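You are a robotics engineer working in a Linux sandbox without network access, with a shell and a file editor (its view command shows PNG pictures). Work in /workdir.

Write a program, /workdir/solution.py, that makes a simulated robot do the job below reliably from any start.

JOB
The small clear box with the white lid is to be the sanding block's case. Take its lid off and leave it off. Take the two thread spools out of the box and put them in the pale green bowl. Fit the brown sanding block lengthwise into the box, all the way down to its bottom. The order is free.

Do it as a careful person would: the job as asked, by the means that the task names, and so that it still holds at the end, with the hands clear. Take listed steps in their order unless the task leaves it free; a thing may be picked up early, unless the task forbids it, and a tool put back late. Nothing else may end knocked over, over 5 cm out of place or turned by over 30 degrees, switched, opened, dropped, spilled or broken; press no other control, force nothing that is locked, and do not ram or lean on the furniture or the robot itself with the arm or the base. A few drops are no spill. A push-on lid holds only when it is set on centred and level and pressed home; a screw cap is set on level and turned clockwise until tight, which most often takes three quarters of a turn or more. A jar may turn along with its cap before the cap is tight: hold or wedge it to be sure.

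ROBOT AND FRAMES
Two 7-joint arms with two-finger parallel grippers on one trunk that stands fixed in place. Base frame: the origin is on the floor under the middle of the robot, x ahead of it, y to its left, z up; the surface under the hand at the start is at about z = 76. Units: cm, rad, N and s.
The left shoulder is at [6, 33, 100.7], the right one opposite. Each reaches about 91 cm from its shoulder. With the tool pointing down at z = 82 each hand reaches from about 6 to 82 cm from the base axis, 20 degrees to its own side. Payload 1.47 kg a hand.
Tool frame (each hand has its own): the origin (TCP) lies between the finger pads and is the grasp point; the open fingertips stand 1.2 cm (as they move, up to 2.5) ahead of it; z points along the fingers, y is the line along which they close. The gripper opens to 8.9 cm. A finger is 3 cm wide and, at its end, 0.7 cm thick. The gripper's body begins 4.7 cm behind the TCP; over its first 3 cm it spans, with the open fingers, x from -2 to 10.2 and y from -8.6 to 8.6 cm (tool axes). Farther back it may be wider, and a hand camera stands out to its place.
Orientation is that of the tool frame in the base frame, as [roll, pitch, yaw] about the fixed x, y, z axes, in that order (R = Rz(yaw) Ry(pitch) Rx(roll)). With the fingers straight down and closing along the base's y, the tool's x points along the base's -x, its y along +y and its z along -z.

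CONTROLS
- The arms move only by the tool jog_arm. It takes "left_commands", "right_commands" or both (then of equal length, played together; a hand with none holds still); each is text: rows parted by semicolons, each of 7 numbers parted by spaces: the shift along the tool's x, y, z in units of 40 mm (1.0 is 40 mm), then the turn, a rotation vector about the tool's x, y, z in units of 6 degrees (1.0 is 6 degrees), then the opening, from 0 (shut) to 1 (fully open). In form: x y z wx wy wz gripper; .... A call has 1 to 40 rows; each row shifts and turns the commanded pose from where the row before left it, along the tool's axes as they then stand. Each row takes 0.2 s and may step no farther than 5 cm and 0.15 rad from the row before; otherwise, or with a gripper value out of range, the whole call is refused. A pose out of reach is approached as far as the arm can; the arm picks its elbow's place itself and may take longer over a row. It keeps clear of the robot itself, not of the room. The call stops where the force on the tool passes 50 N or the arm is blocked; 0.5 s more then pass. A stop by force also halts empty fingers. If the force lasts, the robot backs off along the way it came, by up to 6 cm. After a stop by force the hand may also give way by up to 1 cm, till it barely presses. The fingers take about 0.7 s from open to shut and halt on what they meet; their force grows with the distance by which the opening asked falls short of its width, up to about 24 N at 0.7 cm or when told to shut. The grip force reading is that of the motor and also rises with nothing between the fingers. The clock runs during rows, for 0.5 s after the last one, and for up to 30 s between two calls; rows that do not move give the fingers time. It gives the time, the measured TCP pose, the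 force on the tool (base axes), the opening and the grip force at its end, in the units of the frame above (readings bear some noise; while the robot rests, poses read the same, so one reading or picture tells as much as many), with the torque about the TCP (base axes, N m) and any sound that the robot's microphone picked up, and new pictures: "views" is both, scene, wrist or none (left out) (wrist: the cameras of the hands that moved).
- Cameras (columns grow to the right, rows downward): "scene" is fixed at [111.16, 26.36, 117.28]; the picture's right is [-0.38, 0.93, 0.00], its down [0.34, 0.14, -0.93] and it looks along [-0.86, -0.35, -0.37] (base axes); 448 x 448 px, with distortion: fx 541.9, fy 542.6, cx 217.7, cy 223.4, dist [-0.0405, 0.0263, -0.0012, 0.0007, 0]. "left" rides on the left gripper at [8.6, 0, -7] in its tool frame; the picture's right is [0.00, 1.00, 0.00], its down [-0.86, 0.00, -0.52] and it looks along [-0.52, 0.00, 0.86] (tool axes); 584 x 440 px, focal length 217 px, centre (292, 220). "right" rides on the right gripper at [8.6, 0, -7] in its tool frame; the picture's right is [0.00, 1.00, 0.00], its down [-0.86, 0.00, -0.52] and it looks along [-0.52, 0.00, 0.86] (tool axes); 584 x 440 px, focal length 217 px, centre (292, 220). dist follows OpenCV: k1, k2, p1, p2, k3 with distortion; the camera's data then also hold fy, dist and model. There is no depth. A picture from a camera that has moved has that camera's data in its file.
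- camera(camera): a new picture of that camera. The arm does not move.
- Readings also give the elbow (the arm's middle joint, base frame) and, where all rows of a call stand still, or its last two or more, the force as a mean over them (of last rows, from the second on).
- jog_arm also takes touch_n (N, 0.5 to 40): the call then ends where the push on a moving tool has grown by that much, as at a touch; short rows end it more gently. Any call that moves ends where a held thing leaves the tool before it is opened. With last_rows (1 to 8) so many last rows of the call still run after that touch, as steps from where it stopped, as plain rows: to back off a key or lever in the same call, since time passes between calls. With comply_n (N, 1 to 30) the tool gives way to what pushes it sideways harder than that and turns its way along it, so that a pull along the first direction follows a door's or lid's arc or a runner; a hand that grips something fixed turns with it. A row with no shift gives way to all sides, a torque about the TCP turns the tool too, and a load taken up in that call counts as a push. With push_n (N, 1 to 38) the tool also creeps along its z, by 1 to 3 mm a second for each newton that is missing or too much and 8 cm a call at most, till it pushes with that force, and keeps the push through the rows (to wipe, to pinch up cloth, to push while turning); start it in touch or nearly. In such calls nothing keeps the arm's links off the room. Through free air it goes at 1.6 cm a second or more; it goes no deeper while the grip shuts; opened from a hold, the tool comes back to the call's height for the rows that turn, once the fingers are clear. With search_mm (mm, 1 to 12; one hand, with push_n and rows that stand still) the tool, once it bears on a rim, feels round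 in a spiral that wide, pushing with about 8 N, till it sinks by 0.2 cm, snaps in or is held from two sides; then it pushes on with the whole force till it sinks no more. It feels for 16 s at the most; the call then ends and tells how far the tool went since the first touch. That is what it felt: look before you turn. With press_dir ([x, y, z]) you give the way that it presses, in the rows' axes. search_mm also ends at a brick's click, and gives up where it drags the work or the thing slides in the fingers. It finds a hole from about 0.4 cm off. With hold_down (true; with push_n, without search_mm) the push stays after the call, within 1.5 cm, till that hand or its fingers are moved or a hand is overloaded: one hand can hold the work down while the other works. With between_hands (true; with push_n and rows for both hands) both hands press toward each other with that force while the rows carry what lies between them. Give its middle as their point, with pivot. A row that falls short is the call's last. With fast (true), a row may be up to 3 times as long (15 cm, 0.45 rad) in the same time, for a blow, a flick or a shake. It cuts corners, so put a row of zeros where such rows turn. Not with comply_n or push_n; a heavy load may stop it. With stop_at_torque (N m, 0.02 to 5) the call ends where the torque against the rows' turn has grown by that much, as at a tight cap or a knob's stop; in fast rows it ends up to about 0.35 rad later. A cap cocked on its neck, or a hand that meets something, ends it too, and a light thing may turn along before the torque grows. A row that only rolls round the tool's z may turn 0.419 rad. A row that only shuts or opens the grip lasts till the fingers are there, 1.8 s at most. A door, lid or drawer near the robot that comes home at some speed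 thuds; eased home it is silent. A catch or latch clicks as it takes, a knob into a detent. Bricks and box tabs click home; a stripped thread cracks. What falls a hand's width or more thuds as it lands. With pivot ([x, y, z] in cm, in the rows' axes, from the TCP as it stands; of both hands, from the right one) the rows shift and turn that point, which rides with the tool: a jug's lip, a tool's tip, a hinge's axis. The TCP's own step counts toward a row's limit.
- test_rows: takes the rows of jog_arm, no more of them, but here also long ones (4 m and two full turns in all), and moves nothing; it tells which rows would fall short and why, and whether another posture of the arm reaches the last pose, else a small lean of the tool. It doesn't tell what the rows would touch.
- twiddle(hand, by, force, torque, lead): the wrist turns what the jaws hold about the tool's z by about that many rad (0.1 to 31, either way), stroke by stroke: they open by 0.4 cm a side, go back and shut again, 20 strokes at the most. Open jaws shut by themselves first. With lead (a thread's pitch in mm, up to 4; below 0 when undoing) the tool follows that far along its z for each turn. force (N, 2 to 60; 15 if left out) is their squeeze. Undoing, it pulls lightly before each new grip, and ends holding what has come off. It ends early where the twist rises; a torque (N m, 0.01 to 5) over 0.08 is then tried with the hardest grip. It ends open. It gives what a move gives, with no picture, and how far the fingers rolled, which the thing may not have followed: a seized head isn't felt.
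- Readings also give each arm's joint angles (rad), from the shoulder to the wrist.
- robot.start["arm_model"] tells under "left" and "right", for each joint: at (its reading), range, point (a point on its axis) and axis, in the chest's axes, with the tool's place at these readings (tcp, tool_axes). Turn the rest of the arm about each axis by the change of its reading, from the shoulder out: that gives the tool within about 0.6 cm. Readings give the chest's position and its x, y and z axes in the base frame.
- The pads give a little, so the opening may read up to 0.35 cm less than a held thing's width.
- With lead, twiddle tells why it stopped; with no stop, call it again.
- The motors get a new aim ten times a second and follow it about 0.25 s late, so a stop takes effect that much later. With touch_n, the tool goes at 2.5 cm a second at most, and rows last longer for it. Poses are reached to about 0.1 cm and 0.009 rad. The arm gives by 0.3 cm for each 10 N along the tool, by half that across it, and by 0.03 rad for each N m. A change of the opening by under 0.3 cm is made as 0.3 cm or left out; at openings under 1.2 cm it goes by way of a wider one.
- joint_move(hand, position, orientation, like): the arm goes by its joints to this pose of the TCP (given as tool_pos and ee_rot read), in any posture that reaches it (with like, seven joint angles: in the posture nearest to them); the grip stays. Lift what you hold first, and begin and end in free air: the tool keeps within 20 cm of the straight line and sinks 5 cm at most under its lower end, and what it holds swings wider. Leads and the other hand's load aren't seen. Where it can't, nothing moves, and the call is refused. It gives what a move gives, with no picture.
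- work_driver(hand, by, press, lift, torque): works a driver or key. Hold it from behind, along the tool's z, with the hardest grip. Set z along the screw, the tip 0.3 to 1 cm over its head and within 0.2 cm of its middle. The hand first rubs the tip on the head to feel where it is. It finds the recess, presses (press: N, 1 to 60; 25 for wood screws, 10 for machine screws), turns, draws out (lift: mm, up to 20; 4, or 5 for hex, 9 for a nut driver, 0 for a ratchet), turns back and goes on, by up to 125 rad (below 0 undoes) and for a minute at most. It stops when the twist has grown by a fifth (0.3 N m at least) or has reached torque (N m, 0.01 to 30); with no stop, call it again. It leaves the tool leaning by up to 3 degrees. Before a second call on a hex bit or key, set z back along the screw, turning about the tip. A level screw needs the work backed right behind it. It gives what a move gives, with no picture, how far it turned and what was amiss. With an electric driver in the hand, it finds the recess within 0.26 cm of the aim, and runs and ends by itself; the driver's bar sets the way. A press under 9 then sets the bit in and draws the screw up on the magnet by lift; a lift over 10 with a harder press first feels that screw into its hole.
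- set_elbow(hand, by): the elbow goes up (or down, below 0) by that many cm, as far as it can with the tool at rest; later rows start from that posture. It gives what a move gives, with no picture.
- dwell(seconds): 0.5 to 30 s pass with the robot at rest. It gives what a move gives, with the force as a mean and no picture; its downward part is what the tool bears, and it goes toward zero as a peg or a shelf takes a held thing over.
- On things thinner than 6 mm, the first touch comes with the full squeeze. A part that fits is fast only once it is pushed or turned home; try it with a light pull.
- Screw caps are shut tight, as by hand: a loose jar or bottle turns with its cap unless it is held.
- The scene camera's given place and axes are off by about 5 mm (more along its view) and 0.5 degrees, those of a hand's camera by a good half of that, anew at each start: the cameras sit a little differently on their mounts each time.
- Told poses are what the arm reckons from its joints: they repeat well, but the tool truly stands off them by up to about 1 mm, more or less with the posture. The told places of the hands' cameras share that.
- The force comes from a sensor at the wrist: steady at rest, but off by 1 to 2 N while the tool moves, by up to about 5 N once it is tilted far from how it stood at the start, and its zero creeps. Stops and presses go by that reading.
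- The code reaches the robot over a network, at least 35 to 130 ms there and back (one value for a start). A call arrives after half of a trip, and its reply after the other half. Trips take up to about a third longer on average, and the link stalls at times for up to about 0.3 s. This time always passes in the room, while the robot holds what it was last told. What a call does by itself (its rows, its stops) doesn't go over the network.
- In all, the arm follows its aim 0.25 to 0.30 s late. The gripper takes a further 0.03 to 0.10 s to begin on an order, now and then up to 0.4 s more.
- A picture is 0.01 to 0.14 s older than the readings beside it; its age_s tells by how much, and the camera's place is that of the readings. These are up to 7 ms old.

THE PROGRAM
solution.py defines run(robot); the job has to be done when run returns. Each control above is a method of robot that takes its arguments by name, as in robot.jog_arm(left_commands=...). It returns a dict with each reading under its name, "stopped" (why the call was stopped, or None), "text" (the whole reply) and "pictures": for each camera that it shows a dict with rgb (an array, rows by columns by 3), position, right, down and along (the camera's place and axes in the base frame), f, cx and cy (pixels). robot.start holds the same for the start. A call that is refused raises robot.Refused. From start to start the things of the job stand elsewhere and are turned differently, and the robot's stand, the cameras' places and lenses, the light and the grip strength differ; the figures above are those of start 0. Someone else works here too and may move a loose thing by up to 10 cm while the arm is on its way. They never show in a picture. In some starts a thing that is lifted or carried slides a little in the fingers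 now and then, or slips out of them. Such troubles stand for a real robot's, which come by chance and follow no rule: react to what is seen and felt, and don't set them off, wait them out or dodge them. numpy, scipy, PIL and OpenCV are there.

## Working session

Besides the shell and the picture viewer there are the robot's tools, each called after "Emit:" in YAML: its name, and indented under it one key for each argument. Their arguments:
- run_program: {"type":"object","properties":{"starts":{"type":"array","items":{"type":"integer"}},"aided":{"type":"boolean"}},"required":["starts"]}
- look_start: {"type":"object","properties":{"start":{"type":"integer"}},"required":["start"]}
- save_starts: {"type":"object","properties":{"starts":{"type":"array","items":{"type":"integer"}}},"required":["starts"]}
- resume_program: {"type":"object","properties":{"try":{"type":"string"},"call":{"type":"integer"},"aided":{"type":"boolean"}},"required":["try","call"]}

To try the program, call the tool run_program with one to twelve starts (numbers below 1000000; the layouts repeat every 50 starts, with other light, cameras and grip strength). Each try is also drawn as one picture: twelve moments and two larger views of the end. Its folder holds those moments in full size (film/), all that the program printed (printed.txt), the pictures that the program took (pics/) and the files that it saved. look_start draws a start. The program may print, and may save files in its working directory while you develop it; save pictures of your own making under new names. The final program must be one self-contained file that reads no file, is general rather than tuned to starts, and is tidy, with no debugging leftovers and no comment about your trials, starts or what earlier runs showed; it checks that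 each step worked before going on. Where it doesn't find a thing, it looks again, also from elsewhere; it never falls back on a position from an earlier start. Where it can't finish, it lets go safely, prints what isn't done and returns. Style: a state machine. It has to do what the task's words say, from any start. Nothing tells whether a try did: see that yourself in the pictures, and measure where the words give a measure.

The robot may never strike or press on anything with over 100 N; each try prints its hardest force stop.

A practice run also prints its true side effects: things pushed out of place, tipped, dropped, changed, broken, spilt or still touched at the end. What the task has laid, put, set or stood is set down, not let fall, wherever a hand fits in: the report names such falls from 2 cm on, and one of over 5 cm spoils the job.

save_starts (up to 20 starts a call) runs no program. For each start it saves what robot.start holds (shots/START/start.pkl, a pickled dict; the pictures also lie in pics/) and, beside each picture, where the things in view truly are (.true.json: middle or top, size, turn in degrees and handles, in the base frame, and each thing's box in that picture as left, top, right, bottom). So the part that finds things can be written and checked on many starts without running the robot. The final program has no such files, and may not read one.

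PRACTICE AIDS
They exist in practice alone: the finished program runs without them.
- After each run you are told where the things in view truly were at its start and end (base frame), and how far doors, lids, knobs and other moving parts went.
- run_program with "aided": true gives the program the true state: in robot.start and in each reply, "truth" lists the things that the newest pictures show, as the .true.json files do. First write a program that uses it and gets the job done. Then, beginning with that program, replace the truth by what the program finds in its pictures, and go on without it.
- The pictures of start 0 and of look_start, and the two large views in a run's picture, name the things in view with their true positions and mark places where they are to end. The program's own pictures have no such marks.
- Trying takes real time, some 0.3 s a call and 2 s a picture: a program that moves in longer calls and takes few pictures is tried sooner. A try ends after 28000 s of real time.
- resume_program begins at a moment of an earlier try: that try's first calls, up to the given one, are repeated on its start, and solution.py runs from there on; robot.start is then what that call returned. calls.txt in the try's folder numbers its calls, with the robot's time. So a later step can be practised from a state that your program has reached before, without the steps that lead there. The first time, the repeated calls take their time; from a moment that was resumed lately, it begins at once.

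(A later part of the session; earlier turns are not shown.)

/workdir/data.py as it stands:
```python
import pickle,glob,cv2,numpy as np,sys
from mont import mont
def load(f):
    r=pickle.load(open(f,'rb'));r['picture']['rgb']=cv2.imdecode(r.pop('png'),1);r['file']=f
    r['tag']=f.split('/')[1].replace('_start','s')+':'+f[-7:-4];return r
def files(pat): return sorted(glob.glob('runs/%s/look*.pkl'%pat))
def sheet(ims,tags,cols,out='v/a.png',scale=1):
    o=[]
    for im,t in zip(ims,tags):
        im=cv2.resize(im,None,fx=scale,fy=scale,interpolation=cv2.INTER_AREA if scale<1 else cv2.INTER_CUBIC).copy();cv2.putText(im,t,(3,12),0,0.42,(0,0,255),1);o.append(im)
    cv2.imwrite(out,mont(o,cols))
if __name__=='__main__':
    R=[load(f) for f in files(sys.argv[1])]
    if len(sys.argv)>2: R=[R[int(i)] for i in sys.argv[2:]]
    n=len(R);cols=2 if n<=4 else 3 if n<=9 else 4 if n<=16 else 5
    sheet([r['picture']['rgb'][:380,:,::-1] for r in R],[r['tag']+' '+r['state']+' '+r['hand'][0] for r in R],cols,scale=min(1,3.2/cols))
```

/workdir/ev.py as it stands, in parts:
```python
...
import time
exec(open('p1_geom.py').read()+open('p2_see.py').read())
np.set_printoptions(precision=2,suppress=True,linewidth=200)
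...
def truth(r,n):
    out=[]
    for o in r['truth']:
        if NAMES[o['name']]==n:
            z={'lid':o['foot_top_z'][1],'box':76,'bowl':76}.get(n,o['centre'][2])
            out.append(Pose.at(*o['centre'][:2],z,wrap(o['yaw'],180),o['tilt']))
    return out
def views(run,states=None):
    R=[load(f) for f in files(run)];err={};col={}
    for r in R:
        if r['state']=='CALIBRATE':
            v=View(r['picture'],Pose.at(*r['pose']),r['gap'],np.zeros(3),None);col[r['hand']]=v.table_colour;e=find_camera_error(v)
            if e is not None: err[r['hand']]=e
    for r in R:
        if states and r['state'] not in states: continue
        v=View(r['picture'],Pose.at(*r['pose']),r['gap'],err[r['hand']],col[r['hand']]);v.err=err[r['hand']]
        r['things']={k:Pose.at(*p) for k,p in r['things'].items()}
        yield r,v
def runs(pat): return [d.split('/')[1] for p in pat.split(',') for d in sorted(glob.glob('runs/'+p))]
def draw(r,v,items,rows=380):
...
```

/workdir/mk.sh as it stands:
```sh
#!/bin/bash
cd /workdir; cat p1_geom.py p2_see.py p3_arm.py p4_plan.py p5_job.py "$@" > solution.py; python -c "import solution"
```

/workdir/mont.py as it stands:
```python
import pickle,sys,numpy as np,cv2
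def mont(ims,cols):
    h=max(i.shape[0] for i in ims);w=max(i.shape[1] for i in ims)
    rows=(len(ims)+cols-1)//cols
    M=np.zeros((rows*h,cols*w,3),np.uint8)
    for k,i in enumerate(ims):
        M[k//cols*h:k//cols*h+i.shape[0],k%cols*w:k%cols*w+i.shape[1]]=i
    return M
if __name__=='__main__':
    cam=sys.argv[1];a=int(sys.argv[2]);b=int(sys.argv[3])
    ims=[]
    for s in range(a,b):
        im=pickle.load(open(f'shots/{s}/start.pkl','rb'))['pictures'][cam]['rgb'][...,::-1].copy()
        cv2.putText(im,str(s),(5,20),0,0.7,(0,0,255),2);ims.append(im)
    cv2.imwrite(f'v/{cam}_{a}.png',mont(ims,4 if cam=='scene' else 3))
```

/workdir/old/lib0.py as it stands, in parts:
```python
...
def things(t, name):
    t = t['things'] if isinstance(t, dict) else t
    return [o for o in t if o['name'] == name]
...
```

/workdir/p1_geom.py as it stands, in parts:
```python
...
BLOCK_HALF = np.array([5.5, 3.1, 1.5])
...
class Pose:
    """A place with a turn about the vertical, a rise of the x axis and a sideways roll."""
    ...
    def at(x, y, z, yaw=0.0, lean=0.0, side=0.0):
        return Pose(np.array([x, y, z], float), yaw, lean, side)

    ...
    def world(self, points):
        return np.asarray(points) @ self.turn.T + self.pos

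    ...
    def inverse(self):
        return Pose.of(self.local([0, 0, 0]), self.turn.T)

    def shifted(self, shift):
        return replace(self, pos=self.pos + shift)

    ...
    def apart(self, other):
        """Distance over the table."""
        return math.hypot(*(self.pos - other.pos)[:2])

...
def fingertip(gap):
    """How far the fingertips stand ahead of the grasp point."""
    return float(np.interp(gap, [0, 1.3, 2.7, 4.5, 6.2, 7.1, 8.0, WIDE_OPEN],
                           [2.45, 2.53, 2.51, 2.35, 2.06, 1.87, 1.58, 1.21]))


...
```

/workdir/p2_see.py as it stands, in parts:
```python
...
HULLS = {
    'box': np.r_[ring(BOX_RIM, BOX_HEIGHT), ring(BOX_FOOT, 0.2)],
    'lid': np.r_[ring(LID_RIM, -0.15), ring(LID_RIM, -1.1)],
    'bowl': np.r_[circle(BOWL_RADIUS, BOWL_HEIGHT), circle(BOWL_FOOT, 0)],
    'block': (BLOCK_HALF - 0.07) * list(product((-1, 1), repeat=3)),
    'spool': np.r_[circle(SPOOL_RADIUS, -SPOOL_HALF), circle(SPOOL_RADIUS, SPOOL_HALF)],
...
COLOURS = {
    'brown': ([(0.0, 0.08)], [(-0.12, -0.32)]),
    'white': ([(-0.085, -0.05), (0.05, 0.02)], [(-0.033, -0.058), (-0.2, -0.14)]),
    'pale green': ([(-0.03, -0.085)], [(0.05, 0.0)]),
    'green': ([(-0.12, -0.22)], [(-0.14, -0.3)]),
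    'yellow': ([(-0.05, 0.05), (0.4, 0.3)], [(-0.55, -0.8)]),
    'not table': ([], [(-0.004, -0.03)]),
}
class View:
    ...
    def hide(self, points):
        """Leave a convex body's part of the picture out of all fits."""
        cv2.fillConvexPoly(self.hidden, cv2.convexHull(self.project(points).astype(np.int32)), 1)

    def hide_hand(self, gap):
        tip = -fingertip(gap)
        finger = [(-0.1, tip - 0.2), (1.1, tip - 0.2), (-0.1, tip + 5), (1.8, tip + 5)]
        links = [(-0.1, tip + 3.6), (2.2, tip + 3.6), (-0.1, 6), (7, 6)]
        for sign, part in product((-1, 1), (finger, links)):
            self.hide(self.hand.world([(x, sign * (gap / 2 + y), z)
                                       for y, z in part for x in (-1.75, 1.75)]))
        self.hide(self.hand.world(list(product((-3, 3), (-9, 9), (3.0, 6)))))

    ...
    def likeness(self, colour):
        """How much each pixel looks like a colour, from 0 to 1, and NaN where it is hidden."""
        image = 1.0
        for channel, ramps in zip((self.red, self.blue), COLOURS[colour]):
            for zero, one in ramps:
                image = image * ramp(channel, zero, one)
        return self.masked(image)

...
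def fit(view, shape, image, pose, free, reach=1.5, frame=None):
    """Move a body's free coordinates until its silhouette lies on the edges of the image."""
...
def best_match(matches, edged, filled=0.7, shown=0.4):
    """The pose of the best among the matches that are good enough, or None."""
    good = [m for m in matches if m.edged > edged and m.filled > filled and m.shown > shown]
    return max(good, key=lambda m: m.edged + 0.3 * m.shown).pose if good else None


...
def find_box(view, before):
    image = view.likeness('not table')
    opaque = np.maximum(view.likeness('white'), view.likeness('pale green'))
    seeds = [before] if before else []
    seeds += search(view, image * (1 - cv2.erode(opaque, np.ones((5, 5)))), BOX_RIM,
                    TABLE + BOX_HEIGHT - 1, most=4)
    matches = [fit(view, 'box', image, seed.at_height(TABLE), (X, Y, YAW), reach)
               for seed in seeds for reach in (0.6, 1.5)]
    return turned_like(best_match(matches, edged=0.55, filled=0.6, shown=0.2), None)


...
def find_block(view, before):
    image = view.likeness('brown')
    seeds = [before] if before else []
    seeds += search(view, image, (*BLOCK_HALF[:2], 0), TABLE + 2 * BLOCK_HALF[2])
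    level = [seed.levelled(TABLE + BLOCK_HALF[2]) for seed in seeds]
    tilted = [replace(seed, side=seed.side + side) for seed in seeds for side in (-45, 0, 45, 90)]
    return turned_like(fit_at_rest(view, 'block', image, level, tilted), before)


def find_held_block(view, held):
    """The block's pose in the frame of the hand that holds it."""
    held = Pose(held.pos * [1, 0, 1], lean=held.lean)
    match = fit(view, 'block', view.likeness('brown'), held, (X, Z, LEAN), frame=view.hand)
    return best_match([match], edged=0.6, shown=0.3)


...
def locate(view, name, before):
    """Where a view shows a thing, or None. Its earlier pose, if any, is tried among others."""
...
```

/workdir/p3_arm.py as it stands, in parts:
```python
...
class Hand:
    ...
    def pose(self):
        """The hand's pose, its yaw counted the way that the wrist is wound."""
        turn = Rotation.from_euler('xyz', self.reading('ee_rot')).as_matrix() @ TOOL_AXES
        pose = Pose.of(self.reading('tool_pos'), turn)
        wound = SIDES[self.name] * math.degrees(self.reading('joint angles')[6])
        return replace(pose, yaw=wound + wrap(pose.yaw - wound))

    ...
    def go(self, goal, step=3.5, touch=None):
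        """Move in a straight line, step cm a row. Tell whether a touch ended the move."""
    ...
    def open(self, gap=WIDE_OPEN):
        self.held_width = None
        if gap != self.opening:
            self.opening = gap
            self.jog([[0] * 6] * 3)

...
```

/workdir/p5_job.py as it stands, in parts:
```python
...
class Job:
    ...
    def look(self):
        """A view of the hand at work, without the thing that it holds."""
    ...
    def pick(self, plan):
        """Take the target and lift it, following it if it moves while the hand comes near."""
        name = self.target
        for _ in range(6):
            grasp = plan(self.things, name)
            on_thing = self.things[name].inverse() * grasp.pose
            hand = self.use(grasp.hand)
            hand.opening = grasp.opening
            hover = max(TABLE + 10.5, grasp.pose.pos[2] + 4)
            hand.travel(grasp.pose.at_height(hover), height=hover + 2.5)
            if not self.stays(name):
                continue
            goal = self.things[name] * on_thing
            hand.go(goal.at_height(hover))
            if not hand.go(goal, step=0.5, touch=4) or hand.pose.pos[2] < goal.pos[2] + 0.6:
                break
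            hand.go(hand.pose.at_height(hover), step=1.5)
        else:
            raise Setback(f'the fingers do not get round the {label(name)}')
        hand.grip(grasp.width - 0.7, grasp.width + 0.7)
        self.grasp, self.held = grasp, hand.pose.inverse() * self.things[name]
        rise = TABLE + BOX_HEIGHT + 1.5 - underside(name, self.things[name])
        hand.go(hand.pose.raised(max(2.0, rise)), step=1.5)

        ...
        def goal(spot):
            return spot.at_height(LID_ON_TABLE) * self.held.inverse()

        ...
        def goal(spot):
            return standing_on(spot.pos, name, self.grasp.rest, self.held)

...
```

Emit:
run_program:
  starts: [0,5,6,8,10,11]
  aided: true

```text
start 0: the program ran to its end; ended at 256 s after 136 calls; force stops 0; side effects: none; picture: runs/017_start0/film.png
truly, at the start (base frame, cm): notions box middle [58.0, -10.0, 79.0], turned 0.0 degrees; bead bowl middle [50.2, 15.9, 78.6], turned 18.0 degrees; thread spool middle [61.0, -10.0, 78.5], turned -90.0 degrees; sanding block middle [63.9, 9.4, 77.5], turned 77.0 degrees; lid middle [58.0, -10.0, 81.9], turned 0.0 degrees; spring clamp middle [69.3, 25.5, 76.5], turned -75.0 degrees; fifth clamp jaw middle [70.5, 26.1, 76.5], turned to -0.0 degrees (shut 0.0, open 34.0); glue stick middle [77.3, -29.9, 77.4], slid to 0.0 (shut 0.0, open 6.0); spring clamp middle [71.3, 32.0, 76.5], turned -24.0 degrees; fourth clamp jaw middle [71.5, 33.3, 76.5], turned to -0.0 degrees (shut 0.0, open 34.0)
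truly, at the end (base frame, cm): notions box middle [58.5, -10.5, 79.0], turned 1.0 degrees; thread spool middle [48.7, 16.4, 78.5], turned -110.0 degrees; bead bowl middle [50.2, 15.9, 78.6], turned 18.0 degrees; thread spool middle [52.2, 15.6, 78.5], turned -96.0 degrees; sanding block middle [58.4, -10.5, 78.6], turned 1.0 degrees; lid middle [57.8, -29.4, 77.8], turned 0.0 degrees
truly, parts that move: fifth clamp jaw turns from 0 (shut) to 34 (open) degrees: -0 at the start, -0 to -0 on the way, -0 at the end; glue stick slides from 0 (shut) to 60 (open) mm: 0 at the start, 0 to 0 on the way, 0 at the end; fourth clamp jaw turns from 0 (shut) to 34 (open) degrees: -0 at the start, -0 to -0 on the way, -0 at the end; first clamp jaw turns from 0 (shut) to 34 (open) degrees: -0 at the start, -0 to -0 on the way, -0 at the end; second clamp jaw turns from 0 (shut) to 34 (open) degrees: -0 at the start, -0 to -0 on the way, -0 at the end; third clamp jaw turns from 0 (shut) to 34 (open) degrees: -0 at the start, -0 to -0 on the way, -0 at the end
PICK_BLOCK: the left fingers stopped at 0.0 cm
   n18 160s
held n23 -3.6 0.1 -2.6 y-0 l15 s0 -> None
held n24 -3.6 0.1 -2.6 y-0 l15 s0 -> None
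Done: the lid off the box; both spools in the bowl; the block down in the box
looks 29 cpu 7 press [0.49, 0.86, 0.44]

start 5: the program ran to its end; ended at 220 s after 118 calls; force stops 0; side effects: none; picture: runs/017_start5/film.png
truly, at the start (base frame, cm): notions box middle [58.0, -5.0, 79.0], turned 0.0 degrees; thread spool middle [55.0, -5.0, 78.5], turned -90.0 degrees; bead bowl middle [58.7, 32.6, 78.6], turned -4.0 degrees; thread spool middle [61.0, -5.0, 78.5], turned -90.0 degrees; sanding block middle [55.3, 13.8, 77.5], turned 75.0 degrees; lid middle [58.0, -5.0, 81.9], turned 0.0 degrees; spring clamp middle [69.3, 30.5, 76.5], turned -75.0 degrees; fifth clamp jaw middle [70.5, 31.1, 76.5], turned to -0.0 degrees (shut 0.0, open 34.0); spring clamp middle [71.3, 37.0, 76.5], turned -24.0 degrees; fourth clamp jaw middle [71.5, 38.3, 76.5], turned to -0.0 degrees (shut 0.0, open 34.0)
truly, at the end (base frame, cm): notions box middle [58.4, -5.1, 79.0], turned 0.0 degrees; thread spool middle [60.8, 32.5, 78.5], turned -88.0 degrees; bead bowl middle [58.9, 32.6, 78.6], turned -4.0 degrees; thread spool middle [57.5, 32.7, 78.5], turned -89.0 degrees; sanding block middle [58.5, -5.1, 78.6], turned 0.0 degrees; third clamp jaw middle [69.8, 43.4, 76.5], turned to -0.0 degrees (shut 0.0, open 34.0); first clamp jaw middle [70.4, 54.1, 76.5], turned to -0.0 degrees (shut 0.0, open 34.0); lid middle [57.7, -23.3, 77.8], turned 0.0 degrees; spring clamp middle [71.0, 52.8, 76.5], turned 10.0 degrees; spring clamp middle [71.2, 47.9, 76.5], turned -12.0 degrees; second clamp jaw middle [71.2, 49.3, 76.5], turned to -0.0 degrees (shut 0.0, open 34.0); spring clamp middle [70.6, 42.3, 76.5], turned 22.0 degrees; spring clamp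 middle [71.3, 37.0, 76.5], turned -24.0 degrees; fourth clamp jaw middle [71.5, 38.3, 76.5], turned to -0.0 degrees (shut 0.0, open 34.0); spring clamp middle [69.3, 30.5, 76.5], turned -75.0 degrees
truly, parts that move: fifth clamp jaw turns from 0 (shut) to 34 (open) degrees: -0 at the start, -0 to -0 on the way, -0 at the end; fourth clamp jaw turns from 0 (shut) to 34 (open) degrees: -0 at the start, -0 to -0 on the way, -0 at the end; third clamp jaw turns from 0 (shut) to 34 (open) degrees: -0 at the start, -0 to -0 on the way, -0 at the end; first clamp jaw turns from 0 (shut) to 34 (open) degrees: -0 at the start, -0 to -0 on the way, -0 at the end; second clamp jaw turns from 0 (shut) to 34 (open) degrees: -0 at the start, -0 to -0 on the way, -0 at the end; glue stick slides from 0 (shut) to 60 (open) mm: 0 at the start, 0 to 0 on the way, 0 at the end
Done: the lid off the box; both spools in the bowl; the block down in the box
looks 24 cpu 5 press [0.47, 1.2, 0.47]

start 6: the program ran to its end; ended at 231 s after 124 calls; force stops 0; side effects: none; picture: runs/017_start6/film.png
truly, at the start (base frame, cm): notions box middle [58.0, -10.0, 79.0], turned 0.0 degrees; thread spool middle [55.0, -10.0, 78.5], turned -90.0 degrees; bead bowl middle [46.7, 12.3, 78.6], turned 123.0 degrees; thread spool middle [61.0, -10.0, 78.5], turned -90.0 degrees; sanding block middle [65.9, 6.3, 77.5], turned 178.0 degrees; lid middle [58.0, -10.0, 81.9], turned 0.0 degrees
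truly, at the end (base frame, cm): notions box middle [58.3, -10.1, 79.0], turned 1.0 degrees; thread spool middle [48.4, 11.4, 78.8], turned -27.0 degrees; bead bowl middle [46.7, 12.3, 78.6], turned 123.0 degrees; thread spool middle [45.4, 12.8, 78.5], turned -102.0 degrees; sanding block middle [58.4, -10.1, 78.6], turned -179.0 degrees; lid middle [57.8, -29.5, 77.8], turned 0.0 degrees
truly, parts that move: first clamp jaw turns from 0 (shut) to 34 (open) degrees: -0 at the start, -0 to -0 on the way, -0 at the end; second clamp jaw turns from 0 (shut) to 34 (open) degrees: -0 at the start, -0 to -0 on the way, -0 at the end; third clamp jaw turns from 0 (shut) to 34 (open) degrees: -0 at the start, -0 to -0 on the way, -0 at the end; fourth clamp jaw turns from 0 (shut) to 34 (open) degrees: -0 at the start, -0 to -0 on the way, -0 at the end; fifth clamp jaw turns from 0 (shut) to 34 (open) degrees: -0 at the start, -0 to -0 on the way, -0 at the end; glue stick slides from 0 (shut) to 60 (open) mm: 0 at the start, 0 to 0 on the way, 0 at the end
! see n19 FIT_BLOCK box: None | ([58.1, -10.1, 79.0], 0.0, 0)
Done: the lid off the box; both spools in the bowl; the block down in the box
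looks 26 cpu 6 press [0.42, 1.16, 0.38]

start 8: the program ran to its end; ended at 228 s after 120 calls; force stops 0; side effects: none; picture: runs/017_start8/film.png
truly, at the start (base frame, cm): notions box middle [63.0, -10.0, 79.0], turned 0.0 degrees; thread spool middle [60.0, -10.0, 78.5], turned -90.0 degrees; bead bowl middle [56.6, 5.3, 78.6], turned 31.0 degrees; thread spool middle [66.0, -10.0, 78.5], turned -90.0 degrees; sanding block middle [75.6, 6.3, 77.5], turned 110.0 degrees; lid middle [63.0, -10.0, 81.9], turned 0.0 degrees; spring clamp middle [74.3, 25.5, 76.5], turned -75.0 degrees; fifth clamp jaw middle [75.5, 26.1, 76.5], turned to -0.0 degrees (shut 0.0, open 34.0); glue stick middle [82.3, -29.9, 77.4], slid to 0.0 (shut 0.0, open 6.0); spring clamp middle [76.3, 32.0, 76.5], turned -24.0 degrees; fourth clamp jaw middle [76.5, 33.3, 76.5], turned to -0.0 degrees (shut 0.0, open 34.0)
truly, at the end (base frame, cm): notions box middle [63.4, -9.9, 79.0], turned 1.0 degrees; thread spool middle [55.3, 4.4, 78.5], turned -53.0 degrees; bead bowl middle [56.6, 5.3, 78.6], turned 31.0 degrees; thread spool middle [58.1, 6.5, 78.5], turned -52.0 degrees; sanding block middle [63.5, -9.9, 78.6], turned -179.0 degrees; lid middle [64.0, -29.5, 77.8], turned 0.0 degrees
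truly, parts that move: fifth clamp jaw turns from 0 (shut) to 34 (open) degrees: -0 at the start, -0 to -0 on the way, -0 at the end; glue stick slides from 0 (shut) to 60 (open) mm: 0 at the start, 0 to 0 on the way, 0 at the end; fourth clamp jaw turns from 0 (shut) to 34 (open) degrees: -0 at the start, -0 to -0 on the way, -0 at the end; first clamp jaw turns from 0 (shut) to 34 (open) degrees: -0 at the start, -0 to -0 on the way, -0 at the end; third clamp jaw turns from 0 (shut) to 34 (open) degrees: -0 at the start, -0 to -0 on the way, -0 at the end; second clamp jaw turns from 0 (shut) to 34 (open) degrees: -0 at the start, -0 to -0 on the way, -0 at the end
Done: the lid off the box; both spools in the bowl; the block down in the box
looks 24 cpu 5 press [0.43, 1.17, 0.41]

start 10: the program ran to its end; ended at 235 s after 120 calls; force stops 0; side effects: none; picture: runs/017_start10/film.png
truly, at the start (base frame, cm): notions box middle [58.0, -10.0, 79.0], turned 0.0 degrees; thread spool middle [55.0, -10.0, 78.5], turned -90.0 degrees; bead bowl middle [50.8, 5.1, 78.6], turned 175.0 degrees; thread spool middle [61.0, -10.0, 78.5], turned -90.0 degrees; sanding block middle [67.4, 10.5, 77.5], turned 148.0 degrees; lid middle [58.0, -10.0, 81.9], turned 0.0 degrees; spring clamp middle [69.3, 25.5, 76.5], turned -75.0 degrees; fifth clamp jaw middle [70.5, 26.1, 76.5], turned to -0.0 degrees (shut 0.0, open 34.0); spring clamp middle [71.3, 32.0, 76.5], turned -24.0 degrees; glue stick middle [77.3, -29.9, 77.4], slid to 0.0 (shut 0.0, open 6.0); fourth clamp jaw middle [71.5, 33.3, 76.5], turned to -0.0 degrees (shut 0.0, open 34.0)
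truly, at the end (base frame, cm): notions box middle [58.6, -10.4, 79.0], turned 0.0 degrees; thread spool middle [49.6, 5.8, 78.5], turned 149.0 degrees; bead bowl middle [50.9, 5.1, 78.6], turned 175.0 degrees; thread spool middle [52.7, 4.3, 78.5], turned -108.0 degrees; sanding block middle [58.6, -10.4, 78.6], turned 180.0 degrees; lid middle [57.9, -29.6, 77.8], turned -1.0 degrees; first clamp jaw middle [70.4, 49.1, 76.5], turned to -0.0 degrees (shut 0.0, open 34.0); spring clamp middle [71.0, 47.8, 76.5], turned 10.0 degrees; spring clamp middle [71.2, 42.9, 76.5], turned -12.0 degrees; second clamp jaw middle [71.2, 44.3, 76.5], turned to -0.0 degrees (shut 0.0, open 34.0); third clamp jaw middle [69.8, 38.4, 76.5], turned to -0.0 degrees (shut 0.0, open 34.0); spring clamp middle [70.6, 37.3, 76.5], turned 22.0 degrees; fourth clamp jaw middle [71.5, 33.3, 76.5], turned to -0.0 degrees (shut 0.0, open 34.0); spring clamp middle [71.3, 32.0, 76.5], turned -24.0 degrees
truly, parts that move: fifth clamp jaw turns from 0 (shut) to 34 (open) degrees: -0 at the start, -0 to -0 on the way, -0 at the end; glue stick slides from 0 (shut) to 60 (open) mm: 0 at the start, 0 to 0 on the way, 0 at the end; fourth clamp jaw turns from 0 (shut) to 34 (open) degrees: -0 at the start, -0 to -0 on the way, -0 at the end; first clamp jaw turns from 0 (shut) to 34 (open) degrees: -0 at the start, -0 to -0 on the way, -0 at the end; second clamp jaw turns from 0 (shut) to 34 (open) degrees: -0 at the start, -0 to -0 on the way, -0 at the end; third clamp jaw turns from 0 (shut) to 34 (open) degrees: -0 at the start, -0 to -0 on the way, -0 at the end; glue gun switch slides from 0 (shut) to 6 (open) mm: -0 at the start, -0 to -0 on the way, -0 at the end
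Done: the lid off the box; both spools in the bowl; the block down in the box
looks 24 cpu 6 press [0.54, 1.24, 0.5]

start 11: the program ran to its end; ended at 220 s after 118 calls; force stops 0; side effects: none; picture: runs/017_start11/film.png
truly, at the start (base frame, cm): notions box middle [53.0, -10.0, 79.0], turned 0.0 degrees; thread spool middle [50.0, -10.0, 78.5], turned -90.0 degrees; bead bowl middle [45.8, 19.4, 78.6], turned -162.0 degrees; thread spool middle [56.0, -10.0, 78.5], turned -90.0 degrees; sanding block middle [54.5, 4.3, 77.5], turned -141.0 degrees; lid middle [53.0, -10.0, 81.9], turned 0.0 degrees; glue stick middle [72.3, -29.9, 77.4], slid to 0.0 (shut 0.0, open 6.0); spring clamp middle [64.3, 25.5, 76.5], turned -75.0 degrees
truly, at the end (base frame, cm): notions box middle [53.3, -10.1, 79.0], turned 0.0 degrees; thread spool middle [44.6, 19.7, 78.5], turned -109.0 degrees; bead bowl middle [45.9, 19.4, 78.6], turned -162.0 degrees; thread spool middle [47.7, 18.7, 78.5], turned -108.0 degrees; sanding block middle [53.2, -10.1, 78.6], turned -180.0 degrees; lid middle [54.0, -29.9, 77.8], turned 0.0 degrees; spring clamp middle [64.3, 25.5, 76.5], turned -75.0 degrees; fifth clamp jaw middle [65.5, 26.2, 76.5], turned to -0.0 degrees (shut 0.0, open 34.0)
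truly, parts that move: glue stick slides from 0 (shut) to 60 (open) mm: 0 at the start, 0 to 0 on the way, 0 at the end; first clamp jaw turns from 0 (shut) to 34 (open) degrees: -0 at the start, -0 to -0 on the way, -0 at the end; second clamp jaw turns from 0 (shut) to 34 (open) degrees: -0 at the start, -0 to -0 on the way, -0 at the end; third clamp jaw turns from 0 (shut) to 34 (open) degrees: -0 at the start, -0 to -0 on the way, -0 at the end; fourth clamp jaw turns from 0 (shut) to 34 (open) degrees: -0 at the start, -0 to -0 on the way, -0 at the end; fifth clamp jaw turns from 0 (shut) to 34 (open) degrees: -0 at the start, -0 to -0 on the way, -0 at the end; glue gun trigger turns from 0 (shut) to 17 (open) degrees: -0 at the start, -0 to -0 on the way, -0 at the end
Done: the lid off the box; both spools in the bowl; the block down in the box
looks 24 cpu 6 press [0.52, 1.19, 0.46]
```

```bash
cd /workdir && grep -n -A12 'PICK_BLOCK' runs/017_start0/trace.txt | head -24 | cut -c1-170; python data.py 017_start0 16 17 18 22 23 24
```

```text
101:PICK_BLOCK 144s n17
102-    148.4 r [ 39.86 -49.9  104.  ] -0 0 0 F [-0.7, 0.0, -0.6] gap 3.6  
103-    152.2 l [63.    4.68 89.01] 77 30 0 F [0.6, -0.4, 0.6] gap 7.8  
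104-    153.2 l [62.92  4.62 86.39] 77 30 0 F [0.2, -0.3, 0.3] gap 7.8  
105:  see n17 PICK_BLOCK block: 63.9 9.5 77.5 y77 l-0 s0 | ([63.9, 9.4, 77.5], 77.0, 0)
106-    154.3 l [62.83  4.89 86.57] 77 30 0 F [0.6, 0.2, 0.3] gap 7.8  
107-    158.1 l [62.85  4.84 78.89] 77 30 -0 F [0.9, 0.2, -0.1] gap 7.8 4 
108-    159.9 l [62.81  4.87 78.99] 77 30 -0 F [0.6, 0.4, -0.1] gap 0.0  
109-RECOVER 160s n18
110-    161.8 l [62.81  4.87 78.99] 77 30 -0 F [0.8, 0.0, -0.2] gap 0.99  
111-    163.8 l [62.82  4.82 88.97] 77 30 -0 F [0.7, 0.0, -0.3] gap 0.99  
112-SURVEY 164s n18
113-    166.8 l [ 41.01   5.99 110.  ] 0 30 0 F [-0.6, 0.5, 0.4] gap 8.87  
114-  see n18 SURVEY bowl: 50.4 15.9 76.0 y0 l0 s0 | ([50.2, 15.9, 78.6], 18.0, 0)
115-  see n18 SURVEY block: 61.3 15.1 77.5 y78 l-0 s0 | ([61.2, 15.1, 77.5], 78.0, 0)
116-  see n18 SURVEY box: 58.2 -10.0 76.0 y1 l-0 s0 | ([58.1, -10.2, 79.0], 1.0, 0)
117-CHECK_LID 167s n19
--
129:PICK_BLOCK 174s n22
130-    177.7 l [62.05 19.32 89.01] 78 -15 0 F [0.1, -0.4, 0.2] gap 7.8  
131-    178.7 l [62.01 19.23 86.46] 78 -15 -0 F [-0.1, 0.2, 0.3] gap 7.8  
132:  see n22 PICK_BLOCK block: 61.1 15.1 77.5 y78 l-0 s0 | ([61.2, 15.1, 77.5], 78.0, 0)
133-    179.9 l [62.   19.28 86.49] 78 -15 0 F [0.0, 0.9, 0.1] gap 7.8  
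134-    183.5 l [62.03 19.22 79.1 ] 78 -15 0 F [0.1, -0.1, 0.3] gap 7.8 4 
```

View /workdir/v/a.png

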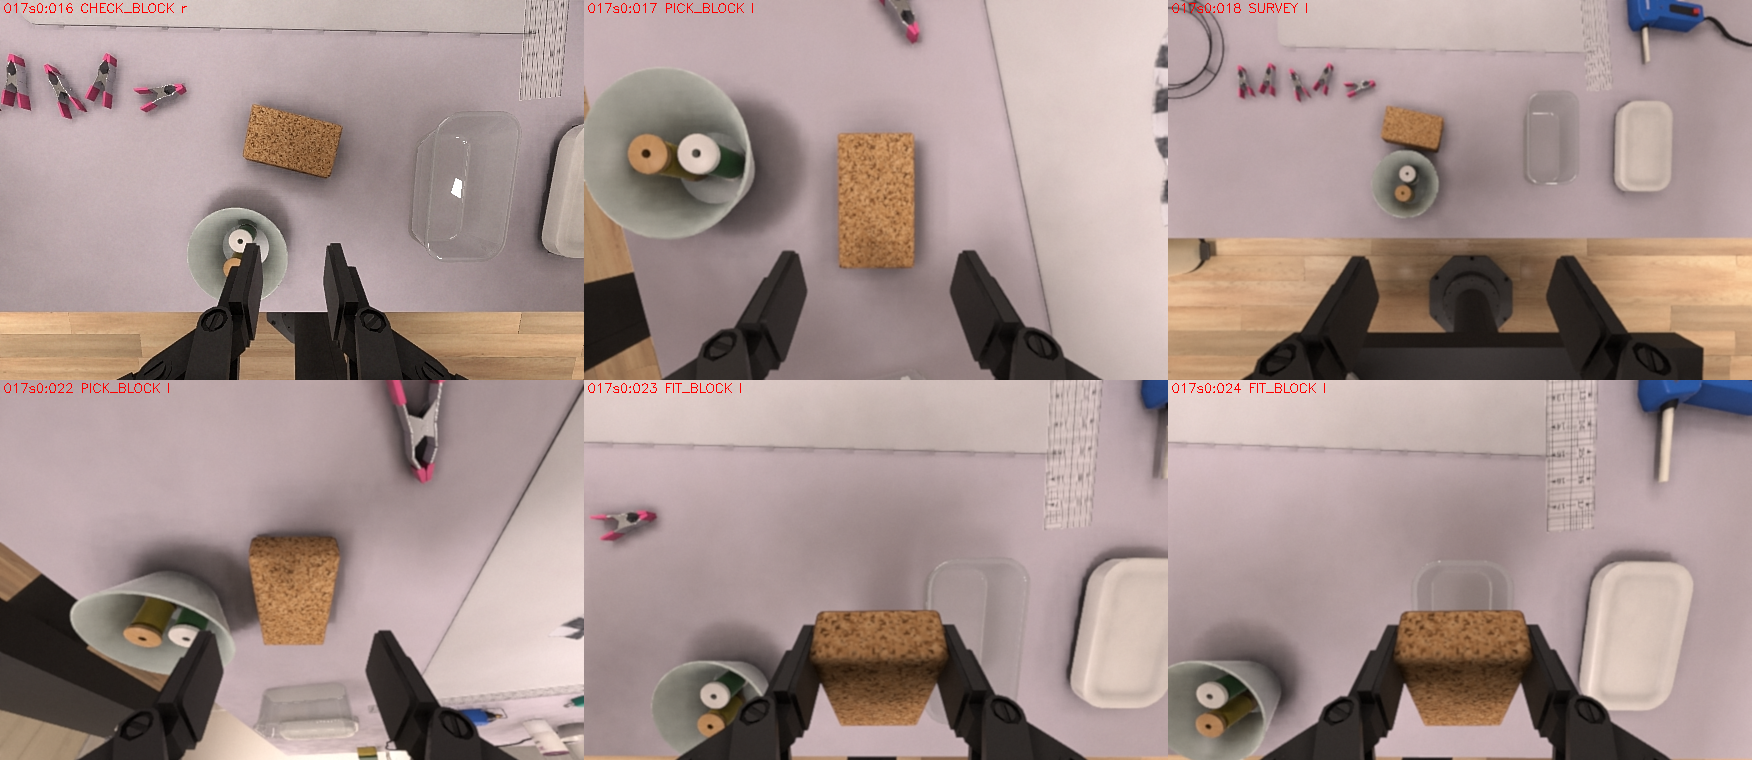

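```bash
cd /workdir && python - <<'E'
s=open('p2_see.py').read()
s=s.replace("""links = [(-0.1, tip + 3.6), (2.2, tip + 3.6), (-0.1, 6), (7, 6)]""","""links = [(-0.1, tip + 3.8), (2.2, tip + 3.8), (5, 2.8), (-0.1, 6), (7, 6)]""")
s=s.replace("product((-3, 3), (-9, 9), (3.0, 6))","product((-3, 3), (-9, 9), (4.4, 6))")
s=s.replace('''    held = Pose(held.pos * [1, 0, 1], lean=held.lean)
    match = fit(view, 'block', view.likeness('brown'), held, (X, Z, LEAN), frame=view.hand)
    return best_match([match], edged=0.6, shown=0.3)
''','''    image = view.likeness('brown')
    pads = Pose.at(0, 0, 1 - fingertip(2 * BLOCK_HALF[1]))
    on_pads = pads.inverse() * Pose(held.pos * [1, 0, 1], lean=held.lean)
    seeds = [replace(pads, lean=sag) * on_pads for sag in (0, -15, 15, -35, 35)]
    return best_match([fit(view, 'block', image, seed, (X, Z, LEAN), frame=view.hand)
                       for seed in seeds], edged=0.6, shown=0.3)
''')
open('p2_see.py','w').write(s)
j=open('p5_job.py').read()
j=j.replace('''            if not hand.go(goal, step=0.5, touch=4) or hand.pose.pos[2] < goal.pos[2] + 0.6:
                break
''','''            if not hand.go(goal, step=0.5, touch=4) or hand.pose.pos[2] < goal.pos[2] + 0.6:
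                seen = locate(self.look(), name, self.things[name])
                if seen is None or seen.apart(self.things[name]) < 1.2 + 0.3 * attempt:
                    break
''').replace('''        name = self.target
        for _ in range(6):''','''        name = self.target
        for attempt in range(6):''')
open('p5_job.py','w').write(j)
e=open('ev.py').read()
e=e.replace("exec(open('p1_geom.py').read()+open('p2_see.py').read())","exec(open('p1_geom.py').read()+open('p2_see.py').read()+open('p4_plan.py').read())")
e=e.replace("err[r['hand']],col[r['hand']]);v.err=err[r['hand']]","err.get(r['hand'],r['err']),col.get(r['hand'],r.get('col')))")
open('ev.py','w').write(e)
E
cat > c8.py <<'E'
from ev import *
ims=[];tags=[]
for run in runs(sys.argv[1]):
    for r,v in views(run,('FIT_BLOCK',)):
        t=truth(r,'block')[0];h=v.hand.inverse()*t;way=1 if h.pos[0]>0 else -1
        t=Pose(t.pos,t.yaw,-way*t.lean);h=v.hand.inverse()*t
        p=find_held_block(v,h)
        v.hide((v.hand*(p or h)).world(HULLS['block']*1.08))
        b=locate(v,'box',r['things']['box']);tb=truth(r,'box')[0]
        m=fit(v,'box',v.likeness('not table'),tb,(X,Y,YAW),.6)
        print(r['tag'],way,p and np.r_[p.pos-h.pos,p.lean-h.lean],b and np.r_[(b.pos-tb.pos)[:2],b.yaw-tb.yaw],np.r_[m.shown,m.edged,m.filled])
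        if p is None or b is None or way<0: ims.append(draw(r,v,[('block',p and v.hand*p,(0,0,255)),('box',b,(0,0,255))],440));tags.append(r['tag'])
sheet(ims[-6:],tags[-6:],3,scale=.8)
E
python c8.py '016*3*,017*'
```

```text
016s13:029 1 [ 0.1   0.03  0.09 -2.93] [ 0.15 -0.03 -0.01] [0.71 0.84 0.76]
016s13:030 1 [ 0.13  0.02  0.17 -6.54] [ 0.15 -0.04 -0.61] [0.38 0.82 0.85]
016s3:024 1 [-0.19  0.13  0.03  3.8 ] [0.   0.12 0.13] [0.7  0.76 0.68]
016s3:025 1 [-0.3   0.2   0.13  9.43] [-0.03 -0.01 -0.12] [0.33 0.94 0.79]
016s31:025 -1 [-0.39  0.07 -0.26  0.18] [-0.07 -0.1  -0.33] [0.55 0.73 0.77]
016s31:026 -1 [-0.44  0.   -0.26 -0.06] [ 0.11 -0.24  1.67] [0.36 0.75 0.99]
016s37:023 1 [-0.08  0.1   0.08  2.31] [ 0.14 -0.06  0.75] [0.7  0.75 0.63]
016s37:024 1 [-0.06  0.09  0.02  2.4 ] [ 0.14 -0.18  0.41] [0.35 0.81 0.66]
017s0:023 -1 [-0.36 -0.04 -0.43  0.63] [ 0.16  0.12 -0.34] [0.55 0.78 0.67]
017s0:024 -1 [-0.54  0.03 -0.53 -0.21] [ 0.19 -0.06  0.17] [0.33 0.85 0.91]
017s10:018 1 [ 0.04  0.01  0.17 -1.57] [ 0.19 -0.18  0.01] [0.71 0.72 0.66]
017s10:019 1 [ 0.1  -0.04  0.16 -2.09] [ 0.3  -0.12  0.28] [0.35 0.68 0.9 ]
017s11:018 -1 [-0.42  0.04 -0.23 -0.03] [-0.01  0.03 -1.44] [0.66 0.73 0.71]
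017s11:019 -1 [-0.47  0.08 -0.3  -0.46] [ 0.2   0.06 -0.42] [0.49 0.94 0.86]
017s5:018 1 [ 0.11 -0.01  0.02 -1.69] [ 0.21  0.06 -0.83] [0.71 0.77 0.68]
017s5:019 1 [ 0.06 -0.02  0.06 -1.95] [ 0.21 -0.09 -0.12] [0.38 0.73 0.91]
017s6:018 1 [-0.    0.01  0.03 -1.  ] [ 0.01  0.27 -0.08] [0.69 0.81 0.71]
017s6:019 1 [-0.06  0.01 -0.15 -0.05] None [0.32 0.9  0.59]
017s6:020 1 [-0.06  0.06 -0.12 -0.68] [ 0.01  0.28 -0.26] [0.69 0.75 0.72]
017s6:021 1 [-0.04  0.04 -0.12  0.32] [ 0.02  0.13 -0.33] [0.34 0.83 0.68]
017s8:018 1 [-0.25  0.08  0.    0.5 ] [-0.21  0.29 -0.62] [0.64 0.7  0.7 ]
017s8:019 1 [-0.35  0.03 -0.18  0.53] [-0.21  0.12 -0.47] [0.31 0.87 0.77]
```

View /workdir/v/a.png

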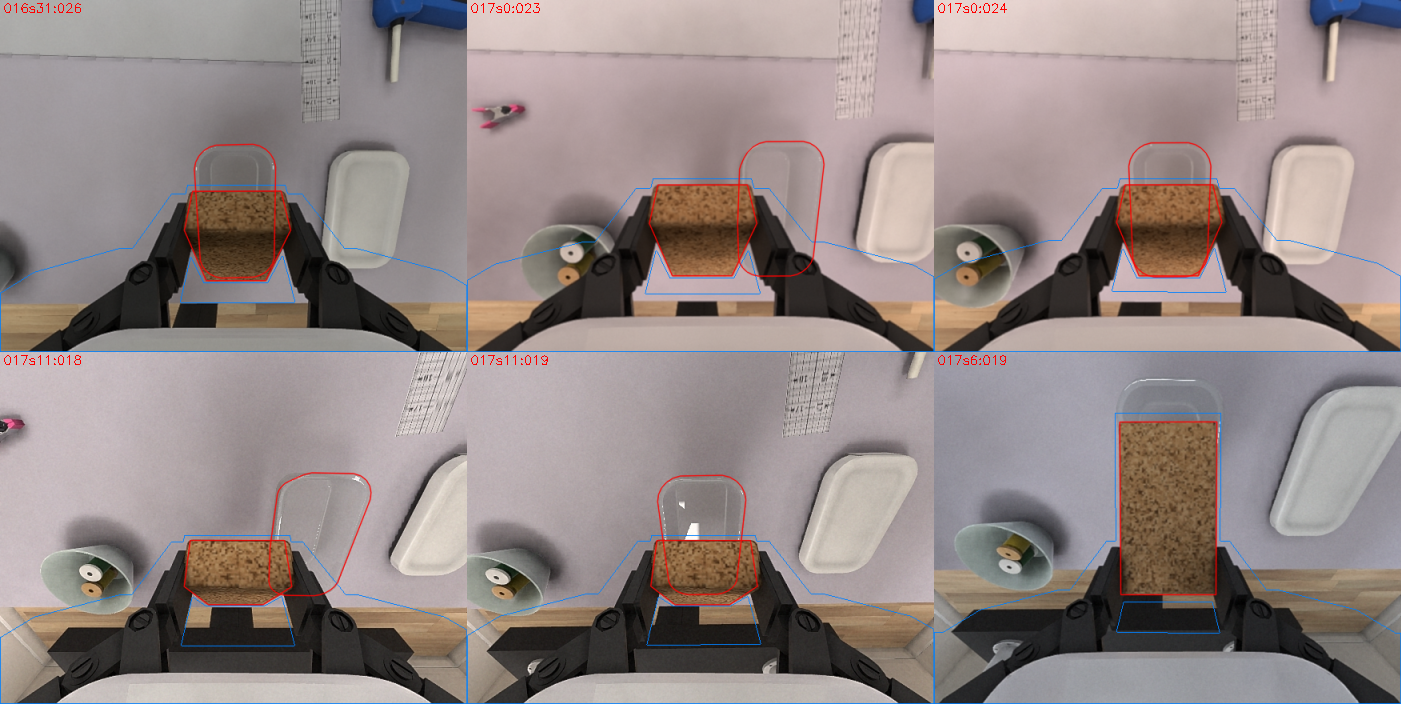

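```bash
cd /workdir && python - <<'E'
s=open('p2_see.py').read()
s=s.replace("""    'block': (BLOCK_HALF - 0.07) * list(product((-1, 1), repeat=3)),""","""    'block': np.array([(BLOCK_HALF - 0.2 + bulge) * signs for bulge in 0.18 * np.eye(3)
                       for signs in product((-1, 1), repeat=3)]),""")
s=s.replace("edged=0.55, filled=0.6, shown=0.2","edged=0.55, filled=0.45, shown=0.2").replace("(-0.004, -0.03)","(-0.003, -0.026)")
open('p2_see.py','w').write(s)
E
sed -i "s/print(r\['tag'\],way,/print(r['tag'],way,round(v.hand.lean),t.lean,p and round(p.lean),/" c8.py; python c8.py '016*3*,017*' | cut -c1-100
```

```text
016s13:029 1 -3 -33 -28 [-0.02  0.03  0.13  2.18] [ 0.16 -0.05  0.04] [0.72 0.83 0.86]
016s13:030 1 -3 -33 -33 [ 0.07  0.02  0.17 -3.38] [ 0.19 -0.05 -0.99] [0.39 0.82 0.92]
016s3:024 1 -3 -33 -27 [-0.16  0.13  0.05  3.18] [-0.    0.12  0.06] [0.7  0.79 0.78]
016s3:025 1 -3 -33 -22 [-0.29  0.2   0.14  8.51] [-0.01 -0.02 -0.23] [0.34 0.9  0.89]
016s31:025 -1 21 36 15 [-0.23  0.07 -0.17  0.56] [-0.06 -0.11 -0.3 ] [0.55 0.76 0.83]
016s31:026 -1 21 36 15 [-0.29  0.   -0.16  0.33] [ 0.17 -0.19  1.16] [0.36 0.6  1.  ]
016s37:023 1 -3 -33 -27 [-0.06  0.1   0.1   2.51] [ 0.14 -0.1   0.36] [0.71 0.74 0.73]
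016s37:024 1 -3 -33 -28 [-0.04  0.09  0.01  2.26] [ 0.15 -0.15 -0.07] [0.35 0.86 0.77]
017s0:023 -1 21 36 16 [-0.22 -0.04 -0.33  0.98] [ 0.15  0.11 -0.41] [0.55 0.79 0.77]
017s0:024 -1 21 36 16 [-0.28  0.03 -0.32  0.68] [ 0.23 -0.07  0.13] [0.34 0.82 0.96]
017s10:018 1 -4 -34 -32 [ 0.07  0.01  0.18 -1.87] [ 0.2  -0.19  0.02] [0.72 0.73 0.74]
017s10:019 1 -3 -33 -32 [ 0.13 -0.04  0.16 -2.24] [ 0.34 -0.14  0.63] [0.36 0.55 0.96]
017s11:018 -1 4 34 31 [-0.28  0.04 -0.12  0.5 ] [-0.    0.01 -1.44] [0.66 0.72 0.81]
017s11:019 -1 3 33 31 [-0.3   0.08 -0.15  0.09] [ 0.21  0.05 -0.36] [0.49 0.93 0.91]
017s5:018 1 -5 -35 -33 [ 0.18 -0.01  0.05 -2.92] [ 0.21  0.05 -0.81] [0.72 0.77 0.78]
017s5:019 1 -3 -34 -34 [ 0.12 -0.02  0.08 -3.01] [ 0.24 -0.05 -0.69] [0.38 0.63 0.96]
017s6:018 1 -3 -33 -31 [ 0.01  0.01  0.01 -0.73] [-0.02  0.25 -0.21] [0.69 0.83 0.82]
017s6:019 1 0 -30 -29 [-0.05  0.01 -0.34  0.92] [ 0.08  0.12 -0.53] [0.33 0.88 0.68]
017s6:020 1 -1 -31 -30 [-0.04  0.06 -0.22 -0.23] [ 0.03  0.25 -0.41] [0.69 0.81 0.82]
017s6:021 1 -1 -31 -29 [-0.05  0.04 -0.23  1.42] [ 0.04  0.19 -0.61] [0.35 0.78 0.78]
017s8:018 1 11 -34 -43 [-0.26  0.08 -0.06  1.73] [-0.2   0.14 -0.9 ] [0.64 0.73 0.8 ]
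017s8:019 1 12 -33 -44 [-0.35  0.03 -0.24  1.54] [-0.19  0.13 -0.54] [0.3  0.85 0.87]
```

```bash
cd /workdir && cat > c9.py <<'E'
from ev import *
import ev
V=[]
for run in runs('016*,017*'):
    for r,v in views(run,('FIT_BLOCK','CHECK_LID')):
        if int(r['tag'][-3:])<8: continue
        if r['state']=='FIT_BLOCK':
            t=truth(r,'block')[0];h=v.hand.inverse()*t;way=1 if h.pos[0]>0 else -1
            t=Pose(t.pos,t.yaw,-way*t.lean);h=v.hand.inverse()*t
            p=find_held_block(v,h)
            if r['tag']=='016s3:025':
                a=draw(r,v,[('block',v.hand*p,(0,0,255)),('block',t,(0,255,0))]);b=cv2.cvtColor((np.nan_to_num(v.likeness('brown'),nan=.3)*255).astype(np.uint8),8)[:380]
                sheet([a[:,150:440],b[:,150:440]],['',''],2,scale=2)
            v.hide((v.hand*(p or h)).world(HULLS['block']*1.08))
        V.append((r,v,truth(r,'box')[0]))
for rp in((-0.004,-0.03),(0.0,-0.035),(0.006,-0.038),(0.0,-0.045),(-.005,-0.04)):
    COLOURS['not table']=([],[rp]);A=[];F=[]
    for r,v,t in V:
        im=v.likeness('not table');m=fit(v,'box',im,t.shifted([.4,.3,0]),(X,Y,YAW),1.)
        A.append([m.edged,m.filled,*np.abs(m.pose.pos-t.pos)[:2],abs(m.pose.yaw-t.yaw)])
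        for d in((3.5,0,0),(-3.5,0,0),(0,3,0),(0,-19,0)):
            m=fit(v,'box',im,t.shifted(d),(X,Y,YAW),.6)
            if m.pose.apart(t)>1.2 and m.shown>.2: F.append(m.edged)
    print(rp,np.percentile(A,[0,10,50],axis=0)[:,:2].T.ravel(),np.percentile(A,[50,100],axis=0)[:,2:].ravel(),'false',np.percentile(F,[50,90,98,100]))
E
python c9.py
```

```text
(-0.004, -0.03) [0.65 0.7  0.83 0.59 0.66 0.86] [0.11 0.08 0.42 0.48 0.36 3.06] false [0.31 0.46 0.54 0.64]
(0.0, -0.035) [0.54 0.6  0.71 0.56 0.62 0.82] [0.1  0.08 0.34 0.51 0.35 2.77] false [0.27 0.4  0.54 0.64]
(0.006, -0.038) [0.38 0.43 0.55 0.57 0.63 0.81] [0.11 0.08 0.31 0.52 0.34 2.44] false [0.2  0.33 0.53 0.64]
(0.0, -0.045) [0.35 0.41 0.55 0.43 0.48 0.68] [0.11 0.09 0.35 0.54 0.35 2.89] false [0.21 0.37 0.55 0.63]
(-0.005, -0.04) [0.5  0.57 0.72 0.42 0.48 0.72] [0.11 0.09 0.27 0.54 0.34 2.81] false [0.26 0.43 0.57 0.64]
```

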